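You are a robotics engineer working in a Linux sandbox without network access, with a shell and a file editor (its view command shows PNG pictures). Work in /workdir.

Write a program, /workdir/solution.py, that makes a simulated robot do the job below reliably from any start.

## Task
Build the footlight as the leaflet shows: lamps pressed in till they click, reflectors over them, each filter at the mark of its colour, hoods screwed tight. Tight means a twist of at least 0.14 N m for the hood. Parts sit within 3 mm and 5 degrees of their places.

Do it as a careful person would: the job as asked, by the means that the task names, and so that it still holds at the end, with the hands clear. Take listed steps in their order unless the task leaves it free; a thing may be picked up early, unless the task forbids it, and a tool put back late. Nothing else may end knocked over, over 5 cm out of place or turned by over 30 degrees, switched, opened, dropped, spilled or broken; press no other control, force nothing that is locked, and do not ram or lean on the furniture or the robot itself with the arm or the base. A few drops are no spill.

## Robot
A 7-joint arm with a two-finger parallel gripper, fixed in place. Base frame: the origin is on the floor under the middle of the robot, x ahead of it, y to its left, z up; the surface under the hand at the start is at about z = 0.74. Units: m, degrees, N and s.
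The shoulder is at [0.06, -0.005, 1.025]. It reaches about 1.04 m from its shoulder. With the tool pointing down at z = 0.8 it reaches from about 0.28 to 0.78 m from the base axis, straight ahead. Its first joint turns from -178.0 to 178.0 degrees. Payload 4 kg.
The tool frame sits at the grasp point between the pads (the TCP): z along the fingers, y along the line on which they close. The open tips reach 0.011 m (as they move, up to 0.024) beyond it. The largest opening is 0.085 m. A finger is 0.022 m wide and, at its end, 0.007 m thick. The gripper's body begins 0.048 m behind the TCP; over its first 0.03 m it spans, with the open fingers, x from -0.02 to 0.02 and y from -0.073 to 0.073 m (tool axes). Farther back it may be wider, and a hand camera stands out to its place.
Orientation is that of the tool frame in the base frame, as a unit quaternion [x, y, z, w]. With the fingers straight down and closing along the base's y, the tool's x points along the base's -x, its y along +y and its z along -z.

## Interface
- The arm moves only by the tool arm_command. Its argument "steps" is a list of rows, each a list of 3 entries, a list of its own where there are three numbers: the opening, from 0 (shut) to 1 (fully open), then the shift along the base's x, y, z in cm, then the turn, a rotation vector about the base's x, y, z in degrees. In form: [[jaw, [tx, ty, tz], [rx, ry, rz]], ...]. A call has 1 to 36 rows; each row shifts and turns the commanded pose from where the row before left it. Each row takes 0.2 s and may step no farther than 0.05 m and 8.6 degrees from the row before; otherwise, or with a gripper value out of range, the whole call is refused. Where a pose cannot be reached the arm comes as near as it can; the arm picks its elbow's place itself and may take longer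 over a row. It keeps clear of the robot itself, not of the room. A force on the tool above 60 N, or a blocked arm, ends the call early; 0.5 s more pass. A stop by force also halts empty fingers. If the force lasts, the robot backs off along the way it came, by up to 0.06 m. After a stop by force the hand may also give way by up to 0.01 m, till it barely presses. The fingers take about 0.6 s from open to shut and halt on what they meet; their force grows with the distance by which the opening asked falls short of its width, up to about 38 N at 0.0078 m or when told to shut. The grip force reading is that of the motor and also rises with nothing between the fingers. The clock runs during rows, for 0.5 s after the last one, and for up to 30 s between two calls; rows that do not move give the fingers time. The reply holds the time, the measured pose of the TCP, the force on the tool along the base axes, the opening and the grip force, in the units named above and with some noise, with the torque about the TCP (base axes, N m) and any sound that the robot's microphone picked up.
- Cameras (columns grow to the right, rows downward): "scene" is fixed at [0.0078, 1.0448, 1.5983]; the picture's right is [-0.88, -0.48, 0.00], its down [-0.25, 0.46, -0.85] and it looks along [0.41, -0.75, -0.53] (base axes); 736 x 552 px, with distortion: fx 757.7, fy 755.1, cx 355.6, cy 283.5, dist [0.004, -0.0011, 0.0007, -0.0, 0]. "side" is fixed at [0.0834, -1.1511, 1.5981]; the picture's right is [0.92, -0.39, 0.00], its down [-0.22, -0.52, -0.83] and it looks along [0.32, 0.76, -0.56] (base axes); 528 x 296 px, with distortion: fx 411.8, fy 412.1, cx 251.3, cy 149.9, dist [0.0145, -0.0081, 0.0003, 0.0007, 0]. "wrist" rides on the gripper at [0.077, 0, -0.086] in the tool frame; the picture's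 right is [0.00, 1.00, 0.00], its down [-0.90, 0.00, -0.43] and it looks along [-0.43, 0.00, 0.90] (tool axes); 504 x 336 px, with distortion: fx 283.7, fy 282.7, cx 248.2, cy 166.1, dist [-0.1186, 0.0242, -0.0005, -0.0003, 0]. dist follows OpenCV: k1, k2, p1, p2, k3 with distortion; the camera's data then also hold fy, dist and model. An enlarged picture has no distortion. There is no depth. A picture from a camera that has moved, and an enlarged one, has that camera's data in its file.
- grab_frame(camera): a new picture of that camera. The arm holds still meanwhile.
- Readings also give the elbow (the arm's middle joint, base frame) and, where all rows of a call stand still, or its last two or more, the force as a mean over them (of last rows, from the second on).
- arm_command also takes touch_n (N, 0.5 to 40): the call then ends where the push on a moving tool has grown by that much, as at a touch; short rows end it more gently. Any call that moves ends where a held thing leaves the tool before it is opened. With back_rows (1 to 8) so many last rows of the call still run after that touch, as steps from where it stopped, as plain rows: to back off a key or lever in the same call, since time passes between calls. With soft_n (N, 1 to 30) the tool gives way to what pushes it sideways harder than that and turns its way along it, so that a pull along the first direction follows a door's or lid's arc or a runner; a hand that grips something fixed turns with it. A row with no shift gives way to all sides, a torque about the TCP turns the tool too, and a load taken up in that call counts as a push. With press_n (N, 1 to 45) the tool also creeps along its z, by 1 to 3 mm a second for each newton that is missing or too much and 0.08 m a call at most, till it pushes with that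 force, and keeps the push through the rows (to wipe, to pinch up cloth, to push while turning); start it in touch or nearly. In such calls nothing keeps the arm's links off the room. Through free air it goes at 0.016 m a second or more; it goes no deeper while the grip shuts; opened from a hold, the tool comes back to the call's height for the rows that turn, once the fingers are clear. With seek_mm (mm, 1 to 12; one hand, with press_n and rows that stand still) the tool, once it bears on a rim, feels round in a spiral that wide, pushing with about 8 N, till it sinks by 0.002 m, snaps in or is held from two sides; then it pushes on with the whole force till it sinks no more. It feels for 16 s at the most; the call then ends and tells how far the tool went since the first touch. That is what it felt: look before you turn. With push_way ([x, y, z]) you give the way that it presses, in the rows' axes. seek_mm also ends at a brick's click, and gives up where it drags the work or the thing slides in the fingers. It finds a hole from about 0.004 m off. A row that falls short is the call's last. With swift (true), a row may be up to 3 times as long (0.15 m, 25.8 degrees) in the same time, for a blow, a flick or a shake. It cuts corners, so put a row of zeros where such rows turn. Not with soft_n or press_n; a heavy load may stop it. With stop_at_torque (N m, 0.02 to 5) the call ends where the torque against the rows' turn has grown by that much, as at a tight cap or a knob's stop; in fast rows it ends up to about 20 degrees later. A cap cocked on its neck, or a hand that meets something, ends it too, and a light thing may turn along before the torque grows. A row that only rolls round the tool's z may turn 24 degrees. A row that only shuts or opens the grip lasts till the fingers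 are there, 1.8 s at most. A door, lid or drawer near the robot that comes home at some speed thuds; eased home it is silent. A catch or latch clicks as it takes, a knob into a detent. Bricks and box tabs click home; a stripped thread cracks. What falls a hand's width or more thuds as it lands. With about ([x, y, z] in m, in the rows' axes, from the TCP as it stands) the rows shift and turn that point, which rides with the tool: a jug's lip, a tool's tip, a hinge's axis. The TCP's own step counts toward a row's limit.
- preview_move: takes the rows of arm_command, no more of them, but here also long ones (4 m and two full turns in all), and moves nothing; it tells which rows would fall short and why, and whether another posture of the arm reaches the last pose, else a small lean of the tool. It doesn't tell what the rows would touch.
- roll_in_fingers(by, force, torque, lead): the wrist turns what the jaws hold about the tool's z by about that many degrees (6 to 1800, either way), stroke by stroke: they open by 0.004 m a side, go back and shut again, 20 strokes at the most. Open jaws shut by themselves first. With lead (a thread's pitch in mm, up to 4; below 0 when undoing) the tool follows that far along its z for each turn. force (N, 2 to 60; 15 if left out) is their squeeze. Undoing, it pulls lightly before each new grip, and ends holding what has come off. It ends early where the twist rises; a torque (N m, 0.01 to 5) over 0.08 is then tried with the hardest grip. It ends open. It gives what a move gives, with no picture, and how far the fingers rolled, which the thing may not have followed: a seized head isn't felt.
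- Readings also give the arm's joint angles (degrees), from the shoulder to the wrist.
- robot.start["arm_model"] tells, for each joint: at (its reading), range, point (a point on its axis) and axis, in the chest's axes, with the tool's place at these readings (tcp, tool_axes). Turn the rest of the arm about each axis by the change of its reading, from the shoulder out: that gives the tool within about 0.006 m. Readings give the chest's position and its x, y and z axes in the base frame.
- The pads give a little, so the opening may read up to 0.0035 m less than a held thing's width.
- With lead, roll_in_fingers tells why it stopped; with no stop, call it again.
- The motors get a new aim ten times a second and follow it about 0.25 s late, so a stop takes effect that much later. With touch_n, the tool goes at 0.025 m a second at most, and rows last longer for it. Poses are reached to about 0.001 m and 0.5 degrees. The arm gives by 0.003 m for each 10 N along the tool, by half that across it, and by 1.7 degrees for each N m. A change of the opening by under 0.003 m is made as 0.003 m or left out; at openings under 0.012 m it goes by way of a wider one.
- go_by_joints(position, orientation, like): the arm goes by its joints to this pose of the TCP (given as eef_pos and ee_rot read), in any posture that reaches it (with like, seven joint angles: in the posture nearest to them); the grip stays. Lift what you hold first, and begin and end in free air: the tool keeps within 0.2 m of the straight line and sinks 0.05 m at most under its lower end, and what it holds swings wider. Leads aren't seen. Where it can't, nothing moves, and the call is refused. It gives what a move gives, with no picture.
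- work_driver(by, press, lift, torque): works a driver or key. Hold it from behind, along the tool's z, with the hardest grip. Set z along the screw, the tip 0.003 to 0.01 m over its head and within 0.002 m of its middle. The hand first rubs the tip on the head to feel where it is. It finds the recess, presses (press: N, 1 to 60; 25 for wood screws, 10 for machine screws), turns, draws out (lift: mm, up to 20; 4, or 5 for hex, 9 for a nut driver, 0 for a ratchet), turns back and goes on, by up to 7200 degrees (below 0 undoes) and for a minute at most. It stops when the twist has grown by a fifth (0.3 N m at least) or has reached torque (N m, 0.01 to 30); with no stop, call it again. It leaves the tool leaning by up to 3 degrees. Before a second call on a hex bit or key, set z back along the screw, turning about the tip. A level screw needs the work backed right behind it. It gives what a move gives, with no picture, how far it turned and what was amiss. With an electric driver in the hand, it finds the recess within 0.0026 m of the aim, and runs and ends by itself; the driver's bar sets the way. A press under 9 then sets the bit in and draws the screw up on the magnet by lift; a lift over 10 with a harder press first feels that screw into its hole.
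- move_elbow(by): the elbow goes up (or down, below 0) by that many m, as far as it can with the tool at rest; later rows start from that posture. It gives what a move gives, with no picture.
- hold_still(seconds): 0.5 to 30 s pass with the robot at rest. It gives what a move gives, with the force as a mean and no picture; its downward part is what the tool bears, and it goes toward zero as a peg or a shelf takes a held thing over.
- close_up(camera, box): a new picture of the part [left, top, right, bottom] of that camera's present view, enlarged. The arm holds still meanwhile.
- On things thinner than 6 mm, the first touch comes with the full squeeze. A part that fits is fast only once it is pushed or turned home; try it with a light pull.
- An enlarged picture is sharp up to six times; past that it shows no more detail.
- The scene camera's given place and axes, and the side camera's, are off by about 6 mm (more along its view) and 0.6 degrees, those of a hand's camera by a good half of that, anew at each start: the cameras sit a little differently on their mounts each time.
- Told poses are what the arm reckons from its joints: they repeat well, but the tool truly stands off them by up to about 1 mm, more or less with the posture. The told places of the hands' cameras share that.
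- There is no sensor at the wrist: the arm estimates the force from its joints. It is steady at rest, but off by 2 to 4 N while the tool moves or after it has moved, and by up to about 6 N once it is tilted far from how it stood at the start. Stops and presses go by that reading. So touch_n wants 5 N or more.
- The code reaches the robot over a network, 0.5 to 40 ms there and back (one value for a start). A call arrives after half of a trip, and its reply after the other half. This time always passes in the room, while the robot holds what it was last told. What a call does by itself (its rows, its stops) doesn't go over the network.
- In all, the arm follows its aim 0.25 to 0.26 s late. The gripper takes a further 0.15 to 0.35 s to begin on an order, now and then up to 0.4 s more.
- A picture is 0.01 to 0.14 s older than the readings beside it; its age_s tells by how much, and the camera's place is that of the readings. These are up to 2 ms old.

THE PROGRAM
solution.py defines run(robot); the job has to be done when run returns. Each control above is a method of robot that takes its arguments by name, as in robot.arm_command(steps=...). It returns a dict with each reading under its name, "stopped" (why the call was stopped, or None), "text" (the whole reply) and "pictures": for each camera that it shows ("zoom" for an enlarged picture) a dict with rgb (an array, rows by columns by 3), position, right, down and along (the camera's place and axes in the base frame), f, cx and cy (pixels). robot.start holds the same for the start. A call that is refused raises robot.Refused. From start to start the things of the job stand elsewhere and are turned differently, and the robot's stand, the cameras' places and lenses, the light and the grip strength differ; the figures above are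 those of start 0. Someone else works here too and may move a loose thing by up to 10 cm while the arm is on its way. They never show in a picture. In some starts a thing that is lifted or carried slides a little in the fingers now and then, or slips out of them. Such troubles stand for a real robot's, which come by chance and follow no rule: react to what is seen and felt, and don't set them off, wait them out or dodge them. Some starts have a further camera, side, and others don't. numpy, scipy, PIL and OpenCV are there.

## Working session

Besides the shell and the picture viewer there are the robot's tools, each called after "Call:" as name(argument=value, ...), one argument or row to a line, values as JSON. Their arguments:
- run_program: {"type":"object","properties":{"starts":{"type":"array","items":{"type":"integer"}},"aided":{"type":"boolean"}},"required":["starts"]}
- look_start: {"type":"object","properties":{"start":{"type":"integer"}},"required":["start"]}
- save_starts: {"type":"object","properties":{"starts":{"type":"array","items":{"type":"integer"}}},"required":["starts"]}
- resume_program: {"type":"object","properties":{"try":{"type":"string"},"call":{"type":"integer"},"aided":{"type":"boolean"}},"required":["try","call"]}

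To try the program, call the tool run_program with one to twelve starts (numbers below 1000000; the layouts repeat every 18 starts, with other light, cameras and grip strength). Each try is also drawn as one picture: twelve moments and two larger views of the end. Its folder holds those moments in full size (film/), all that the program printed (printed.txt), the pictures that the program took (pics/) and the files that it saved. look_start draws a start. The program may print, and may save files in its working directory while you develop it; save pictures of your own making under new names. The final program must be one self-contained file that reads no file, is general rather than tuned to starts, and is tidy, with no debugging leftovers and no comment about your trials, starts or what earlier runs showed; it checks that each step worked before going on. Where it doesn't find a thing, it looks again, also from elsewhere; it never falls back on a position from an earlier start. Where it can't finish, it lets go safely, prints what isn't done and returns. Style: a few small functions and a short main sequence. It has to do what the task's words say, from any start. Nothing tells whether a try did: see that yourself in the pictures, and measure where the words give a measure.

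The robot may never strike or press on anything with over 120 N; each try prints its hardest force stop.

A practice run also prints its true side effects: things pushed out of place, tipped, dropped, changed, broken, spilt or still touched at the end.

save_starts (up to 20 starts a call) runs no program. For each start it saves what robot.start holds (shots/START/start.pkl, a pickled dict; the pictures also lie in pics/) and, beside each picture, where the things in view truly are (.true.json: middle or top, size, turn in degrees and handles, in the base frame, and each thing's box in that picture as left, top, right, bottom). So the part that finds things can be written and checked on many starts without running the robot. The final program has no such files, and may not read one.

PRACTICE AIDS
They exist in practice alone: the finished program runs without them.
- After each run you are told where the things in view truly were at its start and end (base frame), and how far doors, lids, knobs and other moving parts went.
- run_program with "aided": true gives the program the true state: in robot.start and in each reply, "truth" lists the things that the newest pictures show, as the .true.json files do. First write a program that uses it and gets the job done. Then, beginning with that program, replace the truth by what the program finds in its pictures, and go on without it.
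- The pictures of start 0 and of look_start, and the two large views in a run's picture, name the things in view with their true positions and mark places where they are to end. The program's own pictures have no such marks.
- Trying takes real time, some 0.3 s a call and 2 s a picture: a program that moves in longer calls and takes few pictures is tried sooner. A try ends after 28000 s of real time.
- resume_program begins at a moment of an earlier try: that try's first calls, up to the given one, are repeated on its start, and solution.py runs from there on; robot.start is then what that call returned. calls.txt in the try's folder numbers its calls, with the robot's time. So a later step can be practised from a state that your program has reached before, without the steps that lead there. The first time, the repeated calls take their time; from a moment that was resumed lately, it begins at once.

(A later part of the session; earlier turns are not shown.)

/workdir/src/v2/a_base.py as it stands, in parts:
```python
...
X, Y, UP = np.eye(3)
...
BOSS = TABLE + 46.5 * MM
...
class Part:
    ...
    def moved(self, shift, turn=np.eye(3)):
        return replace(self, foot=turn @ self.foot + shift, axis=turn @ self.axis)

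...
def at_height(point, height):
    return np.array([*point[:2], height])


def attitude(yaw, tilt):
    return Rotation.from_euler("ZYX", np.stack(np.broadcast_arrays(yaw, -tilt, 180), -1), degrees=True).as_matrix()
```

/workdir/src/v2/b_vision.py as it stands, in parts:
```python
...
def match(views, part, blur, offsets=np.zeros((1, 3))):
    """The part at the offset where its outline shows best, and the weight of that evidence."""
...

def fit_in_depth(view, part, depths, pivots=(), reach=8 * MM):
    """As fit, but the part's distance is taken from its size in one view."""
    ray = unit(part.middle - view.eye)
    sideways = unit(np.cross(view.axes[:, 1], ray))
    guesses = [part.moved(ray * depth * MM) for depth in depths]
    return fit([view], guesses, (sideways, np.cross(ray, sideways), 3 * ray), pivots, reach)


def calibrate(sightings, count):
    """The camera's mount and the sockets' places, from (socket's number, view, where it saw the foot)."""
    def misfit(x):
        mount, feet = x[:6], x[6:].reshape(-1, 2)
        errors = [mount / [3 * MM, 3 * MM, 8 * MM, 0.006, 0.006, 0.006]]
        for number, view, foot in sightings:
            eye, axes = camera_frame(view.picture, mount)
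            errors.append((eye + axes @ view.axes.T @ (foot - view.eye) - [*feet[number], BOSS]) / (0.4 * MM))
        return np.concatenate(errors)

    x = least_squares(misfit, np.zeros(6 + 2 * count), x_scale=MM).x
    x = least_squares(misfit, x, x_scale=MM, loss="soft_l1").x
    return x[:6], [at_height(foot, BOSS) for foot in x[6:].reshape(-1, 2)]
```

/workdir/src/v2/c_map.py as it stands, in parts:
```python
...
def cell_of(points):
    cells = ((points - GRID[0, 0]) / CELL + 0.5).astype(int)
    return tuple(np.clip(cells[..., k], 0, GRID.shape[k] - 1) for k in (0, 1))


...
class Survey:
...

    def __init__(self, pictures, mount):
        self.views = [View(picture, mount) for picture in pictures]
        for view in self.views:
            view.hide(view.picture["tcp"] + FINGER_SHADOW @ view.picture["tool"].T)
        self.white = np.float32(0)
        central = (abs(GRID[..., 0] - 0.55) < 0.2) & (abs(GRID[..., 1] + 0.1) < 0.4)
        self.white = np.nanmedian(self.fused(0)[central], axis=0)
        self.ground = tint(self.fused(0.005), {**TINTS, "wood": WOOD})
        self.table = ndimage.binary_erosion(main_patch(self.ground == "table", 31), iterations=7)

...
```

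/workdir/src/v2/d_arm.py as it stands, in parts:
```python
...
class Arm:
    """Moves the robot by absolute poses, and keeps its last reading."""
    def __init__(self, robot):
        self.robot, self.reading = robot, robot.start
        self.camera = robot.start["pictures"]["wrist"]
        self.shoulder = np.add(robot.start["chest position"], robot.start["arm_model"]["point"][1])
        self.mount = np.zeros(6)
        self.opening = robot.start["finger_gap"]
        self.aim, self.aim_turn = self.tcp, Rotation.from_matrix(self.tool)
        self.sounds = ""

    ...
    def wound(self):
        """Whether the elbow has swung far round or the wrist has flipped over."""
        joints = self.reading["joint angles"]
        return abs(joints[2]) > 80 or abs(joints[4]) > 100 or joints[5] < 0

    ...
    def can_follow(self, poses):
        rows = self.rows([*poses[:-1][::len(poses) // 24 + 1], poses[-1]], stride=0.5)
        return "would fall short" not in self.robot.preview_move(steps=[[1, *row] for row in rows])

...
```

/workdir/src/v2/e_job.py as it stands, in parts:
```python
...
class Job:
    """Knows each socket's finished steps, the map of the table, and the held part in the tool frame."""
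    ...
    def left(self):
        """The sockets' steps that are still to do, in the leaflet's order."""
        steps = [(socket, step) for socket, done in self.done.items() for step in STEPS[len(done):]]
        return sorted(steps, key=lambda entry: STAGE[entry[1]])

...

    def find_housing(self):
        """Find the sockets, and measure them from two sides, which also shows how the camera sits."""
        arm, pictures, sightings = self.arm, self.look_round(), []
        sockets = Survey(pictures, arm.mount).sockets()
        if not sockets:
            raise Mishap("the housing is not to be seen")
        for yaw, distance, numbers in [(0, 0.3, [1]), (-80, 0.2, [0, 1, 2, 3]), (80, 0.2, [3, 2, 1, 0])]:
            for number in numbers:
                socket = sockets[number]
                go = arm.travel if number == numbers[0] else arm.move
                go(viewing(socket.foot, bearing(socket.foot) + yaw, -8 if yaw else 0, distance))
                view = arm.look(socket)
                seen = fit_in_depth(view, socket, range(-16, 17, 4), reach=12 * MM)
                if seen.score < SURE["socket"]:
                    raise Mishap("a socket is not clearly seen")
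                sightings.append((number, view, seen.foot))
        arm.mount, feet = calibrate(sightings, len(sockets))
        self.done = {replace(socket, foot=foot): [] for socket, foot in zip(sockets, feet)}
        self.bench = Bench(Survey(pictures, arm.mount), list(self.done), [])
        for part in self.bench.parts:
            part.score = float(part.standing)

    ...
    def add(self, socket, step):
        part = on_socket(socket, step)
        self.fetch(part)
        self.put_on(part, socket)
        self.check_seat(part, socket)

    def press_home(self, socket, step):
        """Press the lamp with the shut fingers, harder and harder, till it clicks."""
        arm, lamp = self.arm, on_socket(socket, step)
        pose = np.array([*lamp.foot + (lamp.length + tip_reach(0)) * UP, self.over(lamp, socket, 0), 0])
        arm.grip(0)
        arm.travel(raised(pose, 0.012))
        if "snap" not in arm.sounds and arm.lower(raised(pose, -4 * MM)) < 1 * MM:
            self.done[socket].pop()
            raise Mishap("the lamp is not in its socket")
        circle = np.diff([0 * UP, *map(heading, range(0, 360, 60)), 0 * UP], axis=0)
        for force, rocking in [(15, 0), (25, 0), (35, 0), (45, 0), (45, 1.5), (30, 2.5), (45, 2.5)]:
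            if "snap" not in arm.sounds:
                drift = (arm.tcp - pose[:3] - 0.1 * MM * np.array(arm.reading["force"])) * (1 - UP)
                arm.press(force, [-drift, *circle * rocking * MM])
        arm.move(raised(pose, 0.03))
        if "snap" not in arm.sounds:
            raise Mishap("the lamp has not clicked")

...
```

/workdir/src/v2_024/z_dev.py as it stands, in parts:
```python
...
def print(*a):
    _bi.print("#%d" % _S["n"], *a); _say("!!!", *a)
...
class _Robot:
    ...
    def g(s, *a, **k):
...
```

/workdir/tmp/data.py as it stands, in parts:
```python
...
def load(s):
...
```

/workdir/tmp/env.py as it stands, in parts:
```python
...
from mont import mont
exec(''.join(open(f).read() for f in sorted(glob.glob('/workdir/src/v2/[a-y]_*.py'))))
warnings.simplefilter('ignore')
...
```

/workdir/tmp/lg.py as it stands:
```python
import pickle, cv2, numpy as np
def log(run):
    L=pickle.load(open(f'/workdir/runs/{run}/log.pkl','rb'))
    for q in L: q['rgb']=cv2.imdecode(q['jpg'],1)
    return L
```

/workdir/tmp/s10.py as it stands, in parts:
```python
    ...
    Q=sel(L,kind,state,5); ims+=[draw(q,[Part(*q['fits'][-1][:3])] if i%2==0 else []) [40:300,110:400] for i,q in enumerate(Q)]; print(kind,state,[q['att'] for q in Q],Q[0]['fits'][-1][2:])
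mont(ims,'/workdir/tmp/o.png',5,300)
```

```bash
cd /workdir/tmp
sed -i 's/cells = ((points - GRID\[0, 0\]) \/ CELL + 0.5)/cells = ((points[..., :2] - GRID[0, 0, :2]) \/ CELL + 0.5)/' ../src/v2/c_map.py
cat > smoke.py <<'E'
"""Runs the final build against an ideal fake robot with stubbed fits and random faults; reports lines never reached."""
import sys,glob,pickle,warnings,numpy as np,cv2
sys.path[:0]=['/workdir/tmp']
from lg import log
src=''.join(open(f).read() for f in sorted(glob.glob('/workdir/src/v2/[a-y]_*.py')))
G={}; exec(compile(src,'sol','exec'),G); globals().update({k:v for k,v in G.items() if not k.startswith('__')})
L=log('024_start71'); SUR=L[:12]; rng=np.random.default_rng(int(sys.argv[1])); P=float(sys.argv[2]); hit=set()
def tr(f,e,a):
    if f.f_code.co_filename!='sol': return
    hit.add(f.f_lineno); return tr
class Robot:
    class Refused(Exception): pass
    def __init__(s):
        s.p=np.array([.45,-.18,1.06]); s.R=Rotation.from_matrix(attitude(0,0)); s.gap=.085; s.n=0
        s.start={**s.read(),'pictures':{'wrist':dict(rgb=np.zeros((336,504,3)),f=283,cx=248,cy=166)},'chest position':[0,0,1.025],'arm_model':{'point':[0,[.06,0,0]]}}
    def read(s,**k): return dict(eef_pos=s.p,ee_rot=s.R.as_quat(),finger_gap=s.gap,force=[0,0,0],**{'joint angles':[0,0,0,0,0,60,0],'stopped':None,**k})
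    def arm_command(s,steps,**k):
        assert 1<=len(steps)<=36,len(steps)
        caller=[f for f in iter_frames()]; job=J[0]
        for j,t,r in steps:
            assert 0<=j<=1 and np.linalg.norm(t)<=5 and np.linalg.norm(r)<=8.6,(j,t,r)
            s.p=s.p+np.array(t)/100; s.R=Rotation.from_rotvec(r,degrees=True)*s.R
        names=[f.f_code.co_name for f in caller]
        if j>0: s.gap=j*.085
        elif 'pick' in names and 'grip' in names: s.gap=caller[names.index('pick')].f_locals['gap']
        elif not job.held: s.gap=0
        if 'carry' in names and rng.random()<P: s.gap=0.0 if rng.random()<.7 else s.gap; return s.read(stopped='lost')
        if 'touch_n' in k and 'press_home' in names and rng.random()>P: s.p=s.p+.005*UP
        if 'touch_n' in k and 'insert' in names: s.p=s.p+(.003 if rng.random()>P else .012)*UP
        return s.read(heard='snap' if 'press_n' in k and rng.random()<.5 else '')
    def preview_move(s,steps): assert len(steps)<=36; return {} if rng.random()>P else {'would fall short':1}
    def go_by_joints(s,position,orientation,like): s.p=np.array(position); s.R=Rotation.from_quat(orientation); return s.read()
    def roll_in_fingers(s,**k): return s.read(stopped='torque')
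    def close_up(s,camera,box): assert box[2]>box[0] and box[3]>box[1],box; return {'pictures':{'zoom':L[30]}}
def iter_frames():
    f=sys._getframe()
    while f: yield f; f=f.f_back
def stub(views,guesses,*a,**k):
    names=[f.f_code.co_name for f in iter_frames()]; g=guesses[len(guesses)//2] if 'fit_in_depth' in names else guesses[min(2,len(guesses)-1)] if 'inspect' in names and len(guesses)>2 and guesses[0].kind=='lamp' else guesses[0]
    if 'misfit' in names and rng.random()<P: g=g.moved(.003*X)
    return replace(g,score=.9 if rng.random()>P/3 or 'find_housing' in names else .1)
G['fit']=stub; J=[]; init=Job.__init__
Job.__init__=lambda s,r:(J.append(s),init(s,r))[1]
Job.look_round=(lambda f:lambda s:(f(s),SUR)[1])(Job.look_round)
Arm.picture=(lambda f:lambda s,b:(f(s,b),L[30])[1])(Arm.picture)
G['calibrate']=lambda S,n:(L[30]['mount'],[at_height([f for k,v,f in S if k==i][0],BOSS) for i in range(n)])
cache={}; Sv=G['Survey']
class Bn(G['Bench']):
    def __init__(s,survey,sockets,stacks):
        if 'b' not in cache: super().__init__(survey,sockets,stacks); cache['b']=dict(s.__dict__); cache['p']=[replace(p) for p in s.parts]
        s.__dict__.update(cache['b']); s.parts=[replace(p) for p in cache['p'] if len(J[0].done) and (not J[0].bench or rng.random()>P)]; s.blots=list(s.blots)
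G['Survey']=lambda p,m:cache.get('s') or cache.setdefault('s',Sv(p,m)); G['Bench']=Bn
sys.settrace(tr); G['run'](Robot()); sys.settrace(None)
print('left',len(J[0].left()),'mishaps',J[0].mishaps); pickle.dump((src,hit),open(f'/workdir/tmp/hit{sys.argv[1]}.pkl','wb'))
E
rm -f hit*.pkl; (timeout 500 python3 smoke.py 1 0 2>&1 | tail -4; timeout 400 python3 smoke.py 3 0.6 2>&1 | tail -4) > a.txt & timeout 550 python3 smoke.py 2 0.15 2>&1 | tail -6 > b.txt; wait; cut -c1-200 a.txt b.txt; cat > cov.py <<'E'
import pickle,glob,re
H=[pickle.load(open(f,'rb')) for f in glob.glob('/workdir/tmp/hit*.pkl')]; hit=set().union(*[h for s,h in H]); lines=H[0][0].split('\n')
first=[i for i,l in enumerate(lines) if l.startswith('class Arm')][0]
for i,l in enumerate(lines[first:],first+1):
    if l.startswith('        ') and i not in hit and not re.match(r'\s*("""|else:|try:|for .* in .*\]$|if .*\]$)',l): print(i,l.strip()[:90])
E
python3 cov.py
```

```text
Mishap: the lamp can't be turned upright
Mishap: the lamp can't be turned upright
Not done: lamp at the yellow mark, click at the yellow mark, lamp at the blue mark, click at the blue mark, lamp at the green mark, click at the green mark, lamp at the red mark, click at the red mark
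left 24 mishaps 8
Mishap: there is no room for the hand
Mishap: there is no room for the hand
Not done: lamp at the yellow mark, click at the yellow mark, lamp at the blue mark, click at the blue mark, lamp at the green mark, click at the green mark, lamp at the red mark, click at the red mark
left 24 mishaps 8
Mishap: lost
Mishap: lost
Mishap: lost
Mishap: the lamp is not where it was
Not done: lamp at the yellow mark, click at the yellow mark, lamp at the blue mark, click at the blue mark, lamp at the green mark, click at the green mark, lamp at the red mark, click at the red mark
left 24 mishaps 8
604 if np.linalg.norm(self.tcp - poses[-1][:3]) > 5 * MM:
605 raise Mishap("the arm fell short")
614 return self.move(pose)
618 raise Mishap("the arm fell short")
628 way = unit(-UP - 0.15 * heading(bearing(self.tcp)))
629 rows = [[(100 * shift).tolist(), [0, 0, 0]] for shift in shifts]
630 return self.command(rows, press_n=force, push_way=way.tolist(), **options)
633 return self.note(self.robot.roll_in_fingers(by=degrees, force=15, torque=0.3, lead=2.5))
716 pads = part.middle + part.axis / part.axis[2] * (TIPS[part.kind] * MM + corner - part.leng
727 return [grasp(part, bearing(part.foot) + yaw, tilt) for yaw in YAWS for tilt in TILTS]
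799 return Relief(np.zeros(GRID.shape[:2], np.float32), [])
815 self.arm.unwind()
871 raise Mishap("the housing is not to be seen")
880 raise Mishap("a socket is not clearly seen")
899 self.bench.blots.append(at_height(part.middle, TABLE))
927 seen = max(seen, fit_leaning(views, part, levels[:-1], reach), key=lambda found: found.sco
941 arm = self.arm
942 part, across = self.held.moved(arm.tcp, arm.tool), arm.tool[:, 1]
943 slid = [part.moved(-slide * MM * UP) for slide in range(0, 25, 4)]
944 if part.kind == "lamp":
945 seen = fit([arm.look(part)], slid[:3], (UP, 0.3 * across), reach=2 * MM)
946 elif part.kind == "reflector":
947 seen = fit([arm.look(part, 20 * MM)], slid, (UP, 0.3 * across), [across], reach=2 * MM)
949 seen = fit([arm.look(part, 20 * MM)], slid, (X, Y, UP), [across], reach=10 * MM)
950 if seen.score > SURE[part.kind]:
951 self.held = seen.moved(-arm.tcp).moved(0, arm.tool.T)
952 elif part.kind != "lamp":
953 raise Mishap(f"the {part.kind} sits askew in the fingers")
957 seen = fit_in_depth(self.arm.look(part), part, [-6, -3, 0, 3], pivots=[X, Y], reach=6 * MM
958 if seen.score < SURE[part.kind]:
959 return np.inf
960 leaning = np.hypot(*seen.axis[:2]) * part.radius
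961 return max(apart(seen.middle, part.middle), seen.middle[2] - part.middle[2], leaning)
980 arm.move(np.array([*pose[:2], arm.aim[2], *pose[3:]]))
982 raise Mishap(f"the fingers met something beside the {part.kind}")
986 self.let_go()
987 raise Mishap(f"the {part.kind} is not well in the fingers")
993 self.arm.travel(raised(goal, max(0, CRUISE - goal[2])))
1028 raise Mishap(f"the {part.kind} is not where it was")
1036 self.bench.parts.append(part)
1037 self.pick(self.claim(min(near, key=lambda other: apart(other.middle, part.middle) - other.
1038 self.put_aside()
1039 self.bench.parts.remove(part)
1046 raise Mishap(f"no {wanted.kind} is to be seen")
1050 return
1056 arm, kind = self.arm, self.held.kind
1057 least, most = MM * np.array(DEPTHS[kind])
1058 arm.sounds = ""
1059 left = arm.lower(raised(pose, least - 0.6 * MM)) + least - 0.6 * MM
1060 if left > most and arm.gripping:
1061 felt = arm.press(9, np.zeros((6, 3)), seek_mm=5)["stopped"] or ""
1062 left = arm.tcp[2] - pose[2]
1063 if kind == "lamp" and "sank" in felt:
1064 left = min(left, 0)
1065 return not arm.gripping or left < most and (left > least or kind != "lamp")
1069 arm, relief = self.arm, self.relief(socket)
1070 poses = [setting(self.held, part.foot, bearing(part.foot) + yaw) for yaw in YAWS]
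1071 pose = self.choose(poses, lambda pose: self.effort(pose, width(self.held) + SLACK, relief)
1072 entry = self.relief().under(part.foot) - part.foot[2] + 5 * MM
1073 self.carry(pose)
1074 for _ in range(2):
1075 self.check_held()
1076 pose = setting(self.held, part.foot, pose[3])
1077 arm.move(raised(pose, entry + 0.01), raised(pose, entry))
1078 if self.insert(pose):
1079 self.let_go()
1080 return arm.move(raised(arm.pose, 0.045))
1081 arm.move(raised(arm.pose, pose[2] + entry + 0.015 - arm.tcp[2]))
1082 raise Mishap(f"the {part.kind} does not go in")
1086 relief = self.relief(socket)
1087 poses = [grasp(part, bearing(part.foot) + yaw, 0) for yaw in YAWS]
1088 return self.choose(poses, lambda pose: sum(self.effort(pose + [0, 0, 0, turn, 0], opening,
1093 arm, opening = self.arm, 2 * part.radius + SLACK
1094 yaw = self.over(part, socket, opening, turns=(0, 90))
1095 for turn in (0, 90):
1096 pose = raised(grasp(part, yaw + turn, 0), -6 * MM * (part.kind == "filter"))
1097 arm.grip(opening + 4 * MM)
1098 arm.travel(raised(pose, 0.05))
1099 arm.lower(pose)
1100 arm.grip(2 * part.radius - 2 * MM)
1101 arm.grip(opening)
1102 arm.move(raised(pose, 0.05))
1106 misfit = self.misfit(part)
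1107 if 2.2 * MM < misfit < np.inf:
1108 self.straighten(part, socket)
1109 misfit = self.misfit(part)
1110 if misfit > 3.5 * MM:
1111 raise Mishap(f"the {part.kind} is not in its place")
1116 self.put_on(part, socket)
1117 self.check_seat(part, socket)
1121 arm, lamp = self.arm, on_socket(socket, step)
1122 pose = np.array([*lamp.foot + (lamp.length + tip_reach(0)) * UP, self.over(lamp, socket, 0
1123 arm.grip(0)
1124 arm.travel(raised(pose, 0.012))
1125 if "snap" not in arm.sounds and arm.lower(raised(pose, -4 * MM)) < 1 * MM:
1126 self.done[socket].pop()
1127 raise Mishap("the lamp is not in its socket")
1128 circle = np.diff([0 * UP, *map(heading, range(0, 360, 60)), 0 * UP], axis=0)
1129 for force, rocking in [(15, 0), (25, 0), (35, 0), (45, 0), (45, 1.5), (30, 2.5), (45, 2.5)
1130 if "snap" not in arm.sounds:
1131 drift = (arm.tcp - pose[:3] - 0.1 * MM * np.array(arm.reading["force"])) * (1 - UP)
1132 arm.press(force, [-drift, *circle * rocking * MM])
1133 arm.move(raised(pose, 0.03))
1134 if "snap" not in arm.sounds:
1135 raise Mishap("the lamp has not clicked")
1139 arm, hood = self.arm, on_socket(socket, "hood")
1140 opening = 2 * hood.radius + SLACK
1141 pose = raised(grasp(hood, self.over(hood, socket, opening), 0), 9 * MM)
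1142 arm.travel(raised(pose, 0.036))
1143 if arm.lower(pose) > 2 * MM:
1144 raise Mishap("the fingers met something beside the hood")
1145 tight = any("torque" in (arm.roll(1200)["stopped"] or "") for _ in range(3))
1146 arm.grip(opening)
1147 arm.move(raised(arm.pose, 0.05))
1148 if not tight or self.misfit(on_socket(socket, step)) > 3.2 * MM:
1149 raise Mishap("the hood is not down and tight")
1157 self.face(on_socket(socket, steps[-1]), PLUMBS)
1158 if self.misfit(on_socket(socket, steps[-1])) > 3.5 * MM:
1159 steps.pop()
1178 seat = on_socket(socket, part.kind)
1179 if alike([seat], part) and np.linalg.norm(part.foot - seat.foot) < 3 * MM and part.axis[2]
1180 return steps.append(part.kind)
1183 self.take(part)
1184 self.put_aside()
1219 self.done[socket].append(step)
1226 self.arm.lower(raised(self.arm.pose, max(TABLE - self.arm.tcp[2], -0.17)))
1227 self.let_go()
```

```bash
cd /workdir && ls src/v2 && wc -l src/v2/* && cat build.sh && cat src/v2/a_base.py
```

```text
a_base.py
b_vision.py
c_map.py
d_arm.py
e_job.py
z_dev.py
  120 src/v2/a_base.py
  166 src/v2/b_vision.py
  166 src/v2/c_map.py
  217 src/v2/d_arm.py
  572 src/v2/e_job.py
   96 src/v2/z_dev.py
 1337 total
#!/bin/sh
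# ./build.sh dev [drop probability] -> with logging ; ./build.sh -> final
cd /workdir; if [ "$1" = dev ]; then cat src/v2/[a-z]_*.py | sed "s/^INJECT = .*/INJECT = ${2:-0}/" > solution.py; else cat src/v2/[a-y]_*.py > solution.py; fi; python3 -m py_compile solution.py && rm -rf __pycache__
"""Builds the footlight: lamps, reflectors, filters and hoods, in the leaflet's order.

All seeing is done with the wrist camera. A pose of the hand is [x, y, z, yaw, tilt]:
the camera's side faces along yaw, and the fingers swing towards yaw by tilt.
"""
import contextlib
import functools
import itertools
import warnings
from dataclasses import dataclass, field, replace

import cv2
import numpy as np
from scipy import ndimage
from scipy.linalg import null_space
from scipy.optimize import least_squares, minimize
from scipy.spatial.distance import cdist
from scipy.spatial.transform import Rotation

MM = 0.001
X, Y, UP = np.eye(3)
TABLE = 0.74
RACK = TABLE + 16 * MM
DECK = TABLE + 38.5 * MM
BOSS = TABLE + 46.5 * MM
PITCH = 85 * MM

# Every part is round: its (radius, height) in mm, from the foot upwards.
PROFILE = {
    "socket": [(23, -1.2), (21.8, 0), (8.9, 0), (8.9, 9.2), (8.2, 10), (5.7, 10)],
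    "lamp": [(3.6, 0), (4.5, 1), (4.5, 8), (8, 8), (8, 25), (6.2, 28), (3, 30)],
    "reflector": [(10.7, 0), (21.8, 0), (21.8, 38.6), (21.3, 39.2), (19.3, 39.2)],
    "filter": [(17.8, 0), (17.8, 5), (21.7, 5), (21.7, 13), (16.1, 13), (16.1, 14.5), (12.2, 14.5),
               (12.2, 16), (8.1, 16), (8.1, 17.4), (4.1, 17.4), (4.1, 18.8)],
    "hood": [(23.7, 0), (27.5, 0), (27.7, 58), (25.5, 60.2), (17.8, 60.2)],
}


class Mishap(Exception):
    """A step did not go as it should."""


@dataclass(eq=False)
class Part:
    """A round part. Its score tells how well a picture bore out its pose; 0 means that it is a guess."""

    kind: str
    foot: np.ndarray
    axis: np.ndarray = field(default_factory=UP.copy)
    colour: str = ""
    score: float = 0.0

    @property
    def radius(self):
        return max(PROFILE[self.kind])[0] * MM

    @property
    def length(self):
        return PROFILE[self.kind][-1][1] * MM

    @property
    def middle(self):
        return self.foot + self.axis * self.length / 2

    @property
    def standing(self):
        """On either end."""
        return abs(self.axis[2]) > 0.93

    @property
    def bottom(self):
        return self.points(6)[:, 2].min()

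    def moved(self, shift, turn=np.eye(3)):
        return replace(self, foot=turn @ self.foot + shift, axis=turn @ self.axis)

    def resting(self, spot, axis):
        """The part over a spot and down on its height, pointing along an axis."""
        part = replace(self, foot=spot - axis * self.length / 2, axis=axis)
        return part.moved((spot[2] - part.bottom) * UP)

    def points(self, spacing):
        """Points all over the part, so many mm apart."""
        corners = np.array([(0, 0), *PROFILE[self.kind], (0, self.length / MM)])
        r, h = np.vstack([np.linspace(a, b, int(np.linalg.norm(b - a) / spacing) + 2)
                          for a, b in zip(corners, corners[1:])]).T
        angles = np.linspace(0, 2 * np.pi, int(2 * np.pi * r.max() / spacing) + 9)
        ring = np.column_stack([np.cos(angles), np.sin(angles)]) @ null_space([self.axis]).T
        return self.foot + MM * (r[:, None, None] * ring + h[:, None, None] * self.axis).reshape(-1, 3)


def unit(vector):
    return vector / np.linalg.norm(vector)


def heading(degrees):
    return np.array([np.cos(np.radians(degrees)), np.sin(np.radians(degrees)), 0.0])


def bearing(vector):
    return np.degrees(np.arctan2(vector[..., 1], vector[..., 0]))


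def wrapped(degrees):
    return (degrees + 180) % 360 - 180


def apart(a, b):
    """Distance as seen from above."""
    return np.linalg.norm((a[..., :2] - b[..., :2]), axis=-1)


def at_height(point, height):
    return np.array([*point[:2], height])


def attitude(yaw, tilt):
    return Rotation.from_euler("ZYX", np.stack(np.broadcast_arrays(yaw, -tilt, 180), -1), degrees=True).as_matrix()
```

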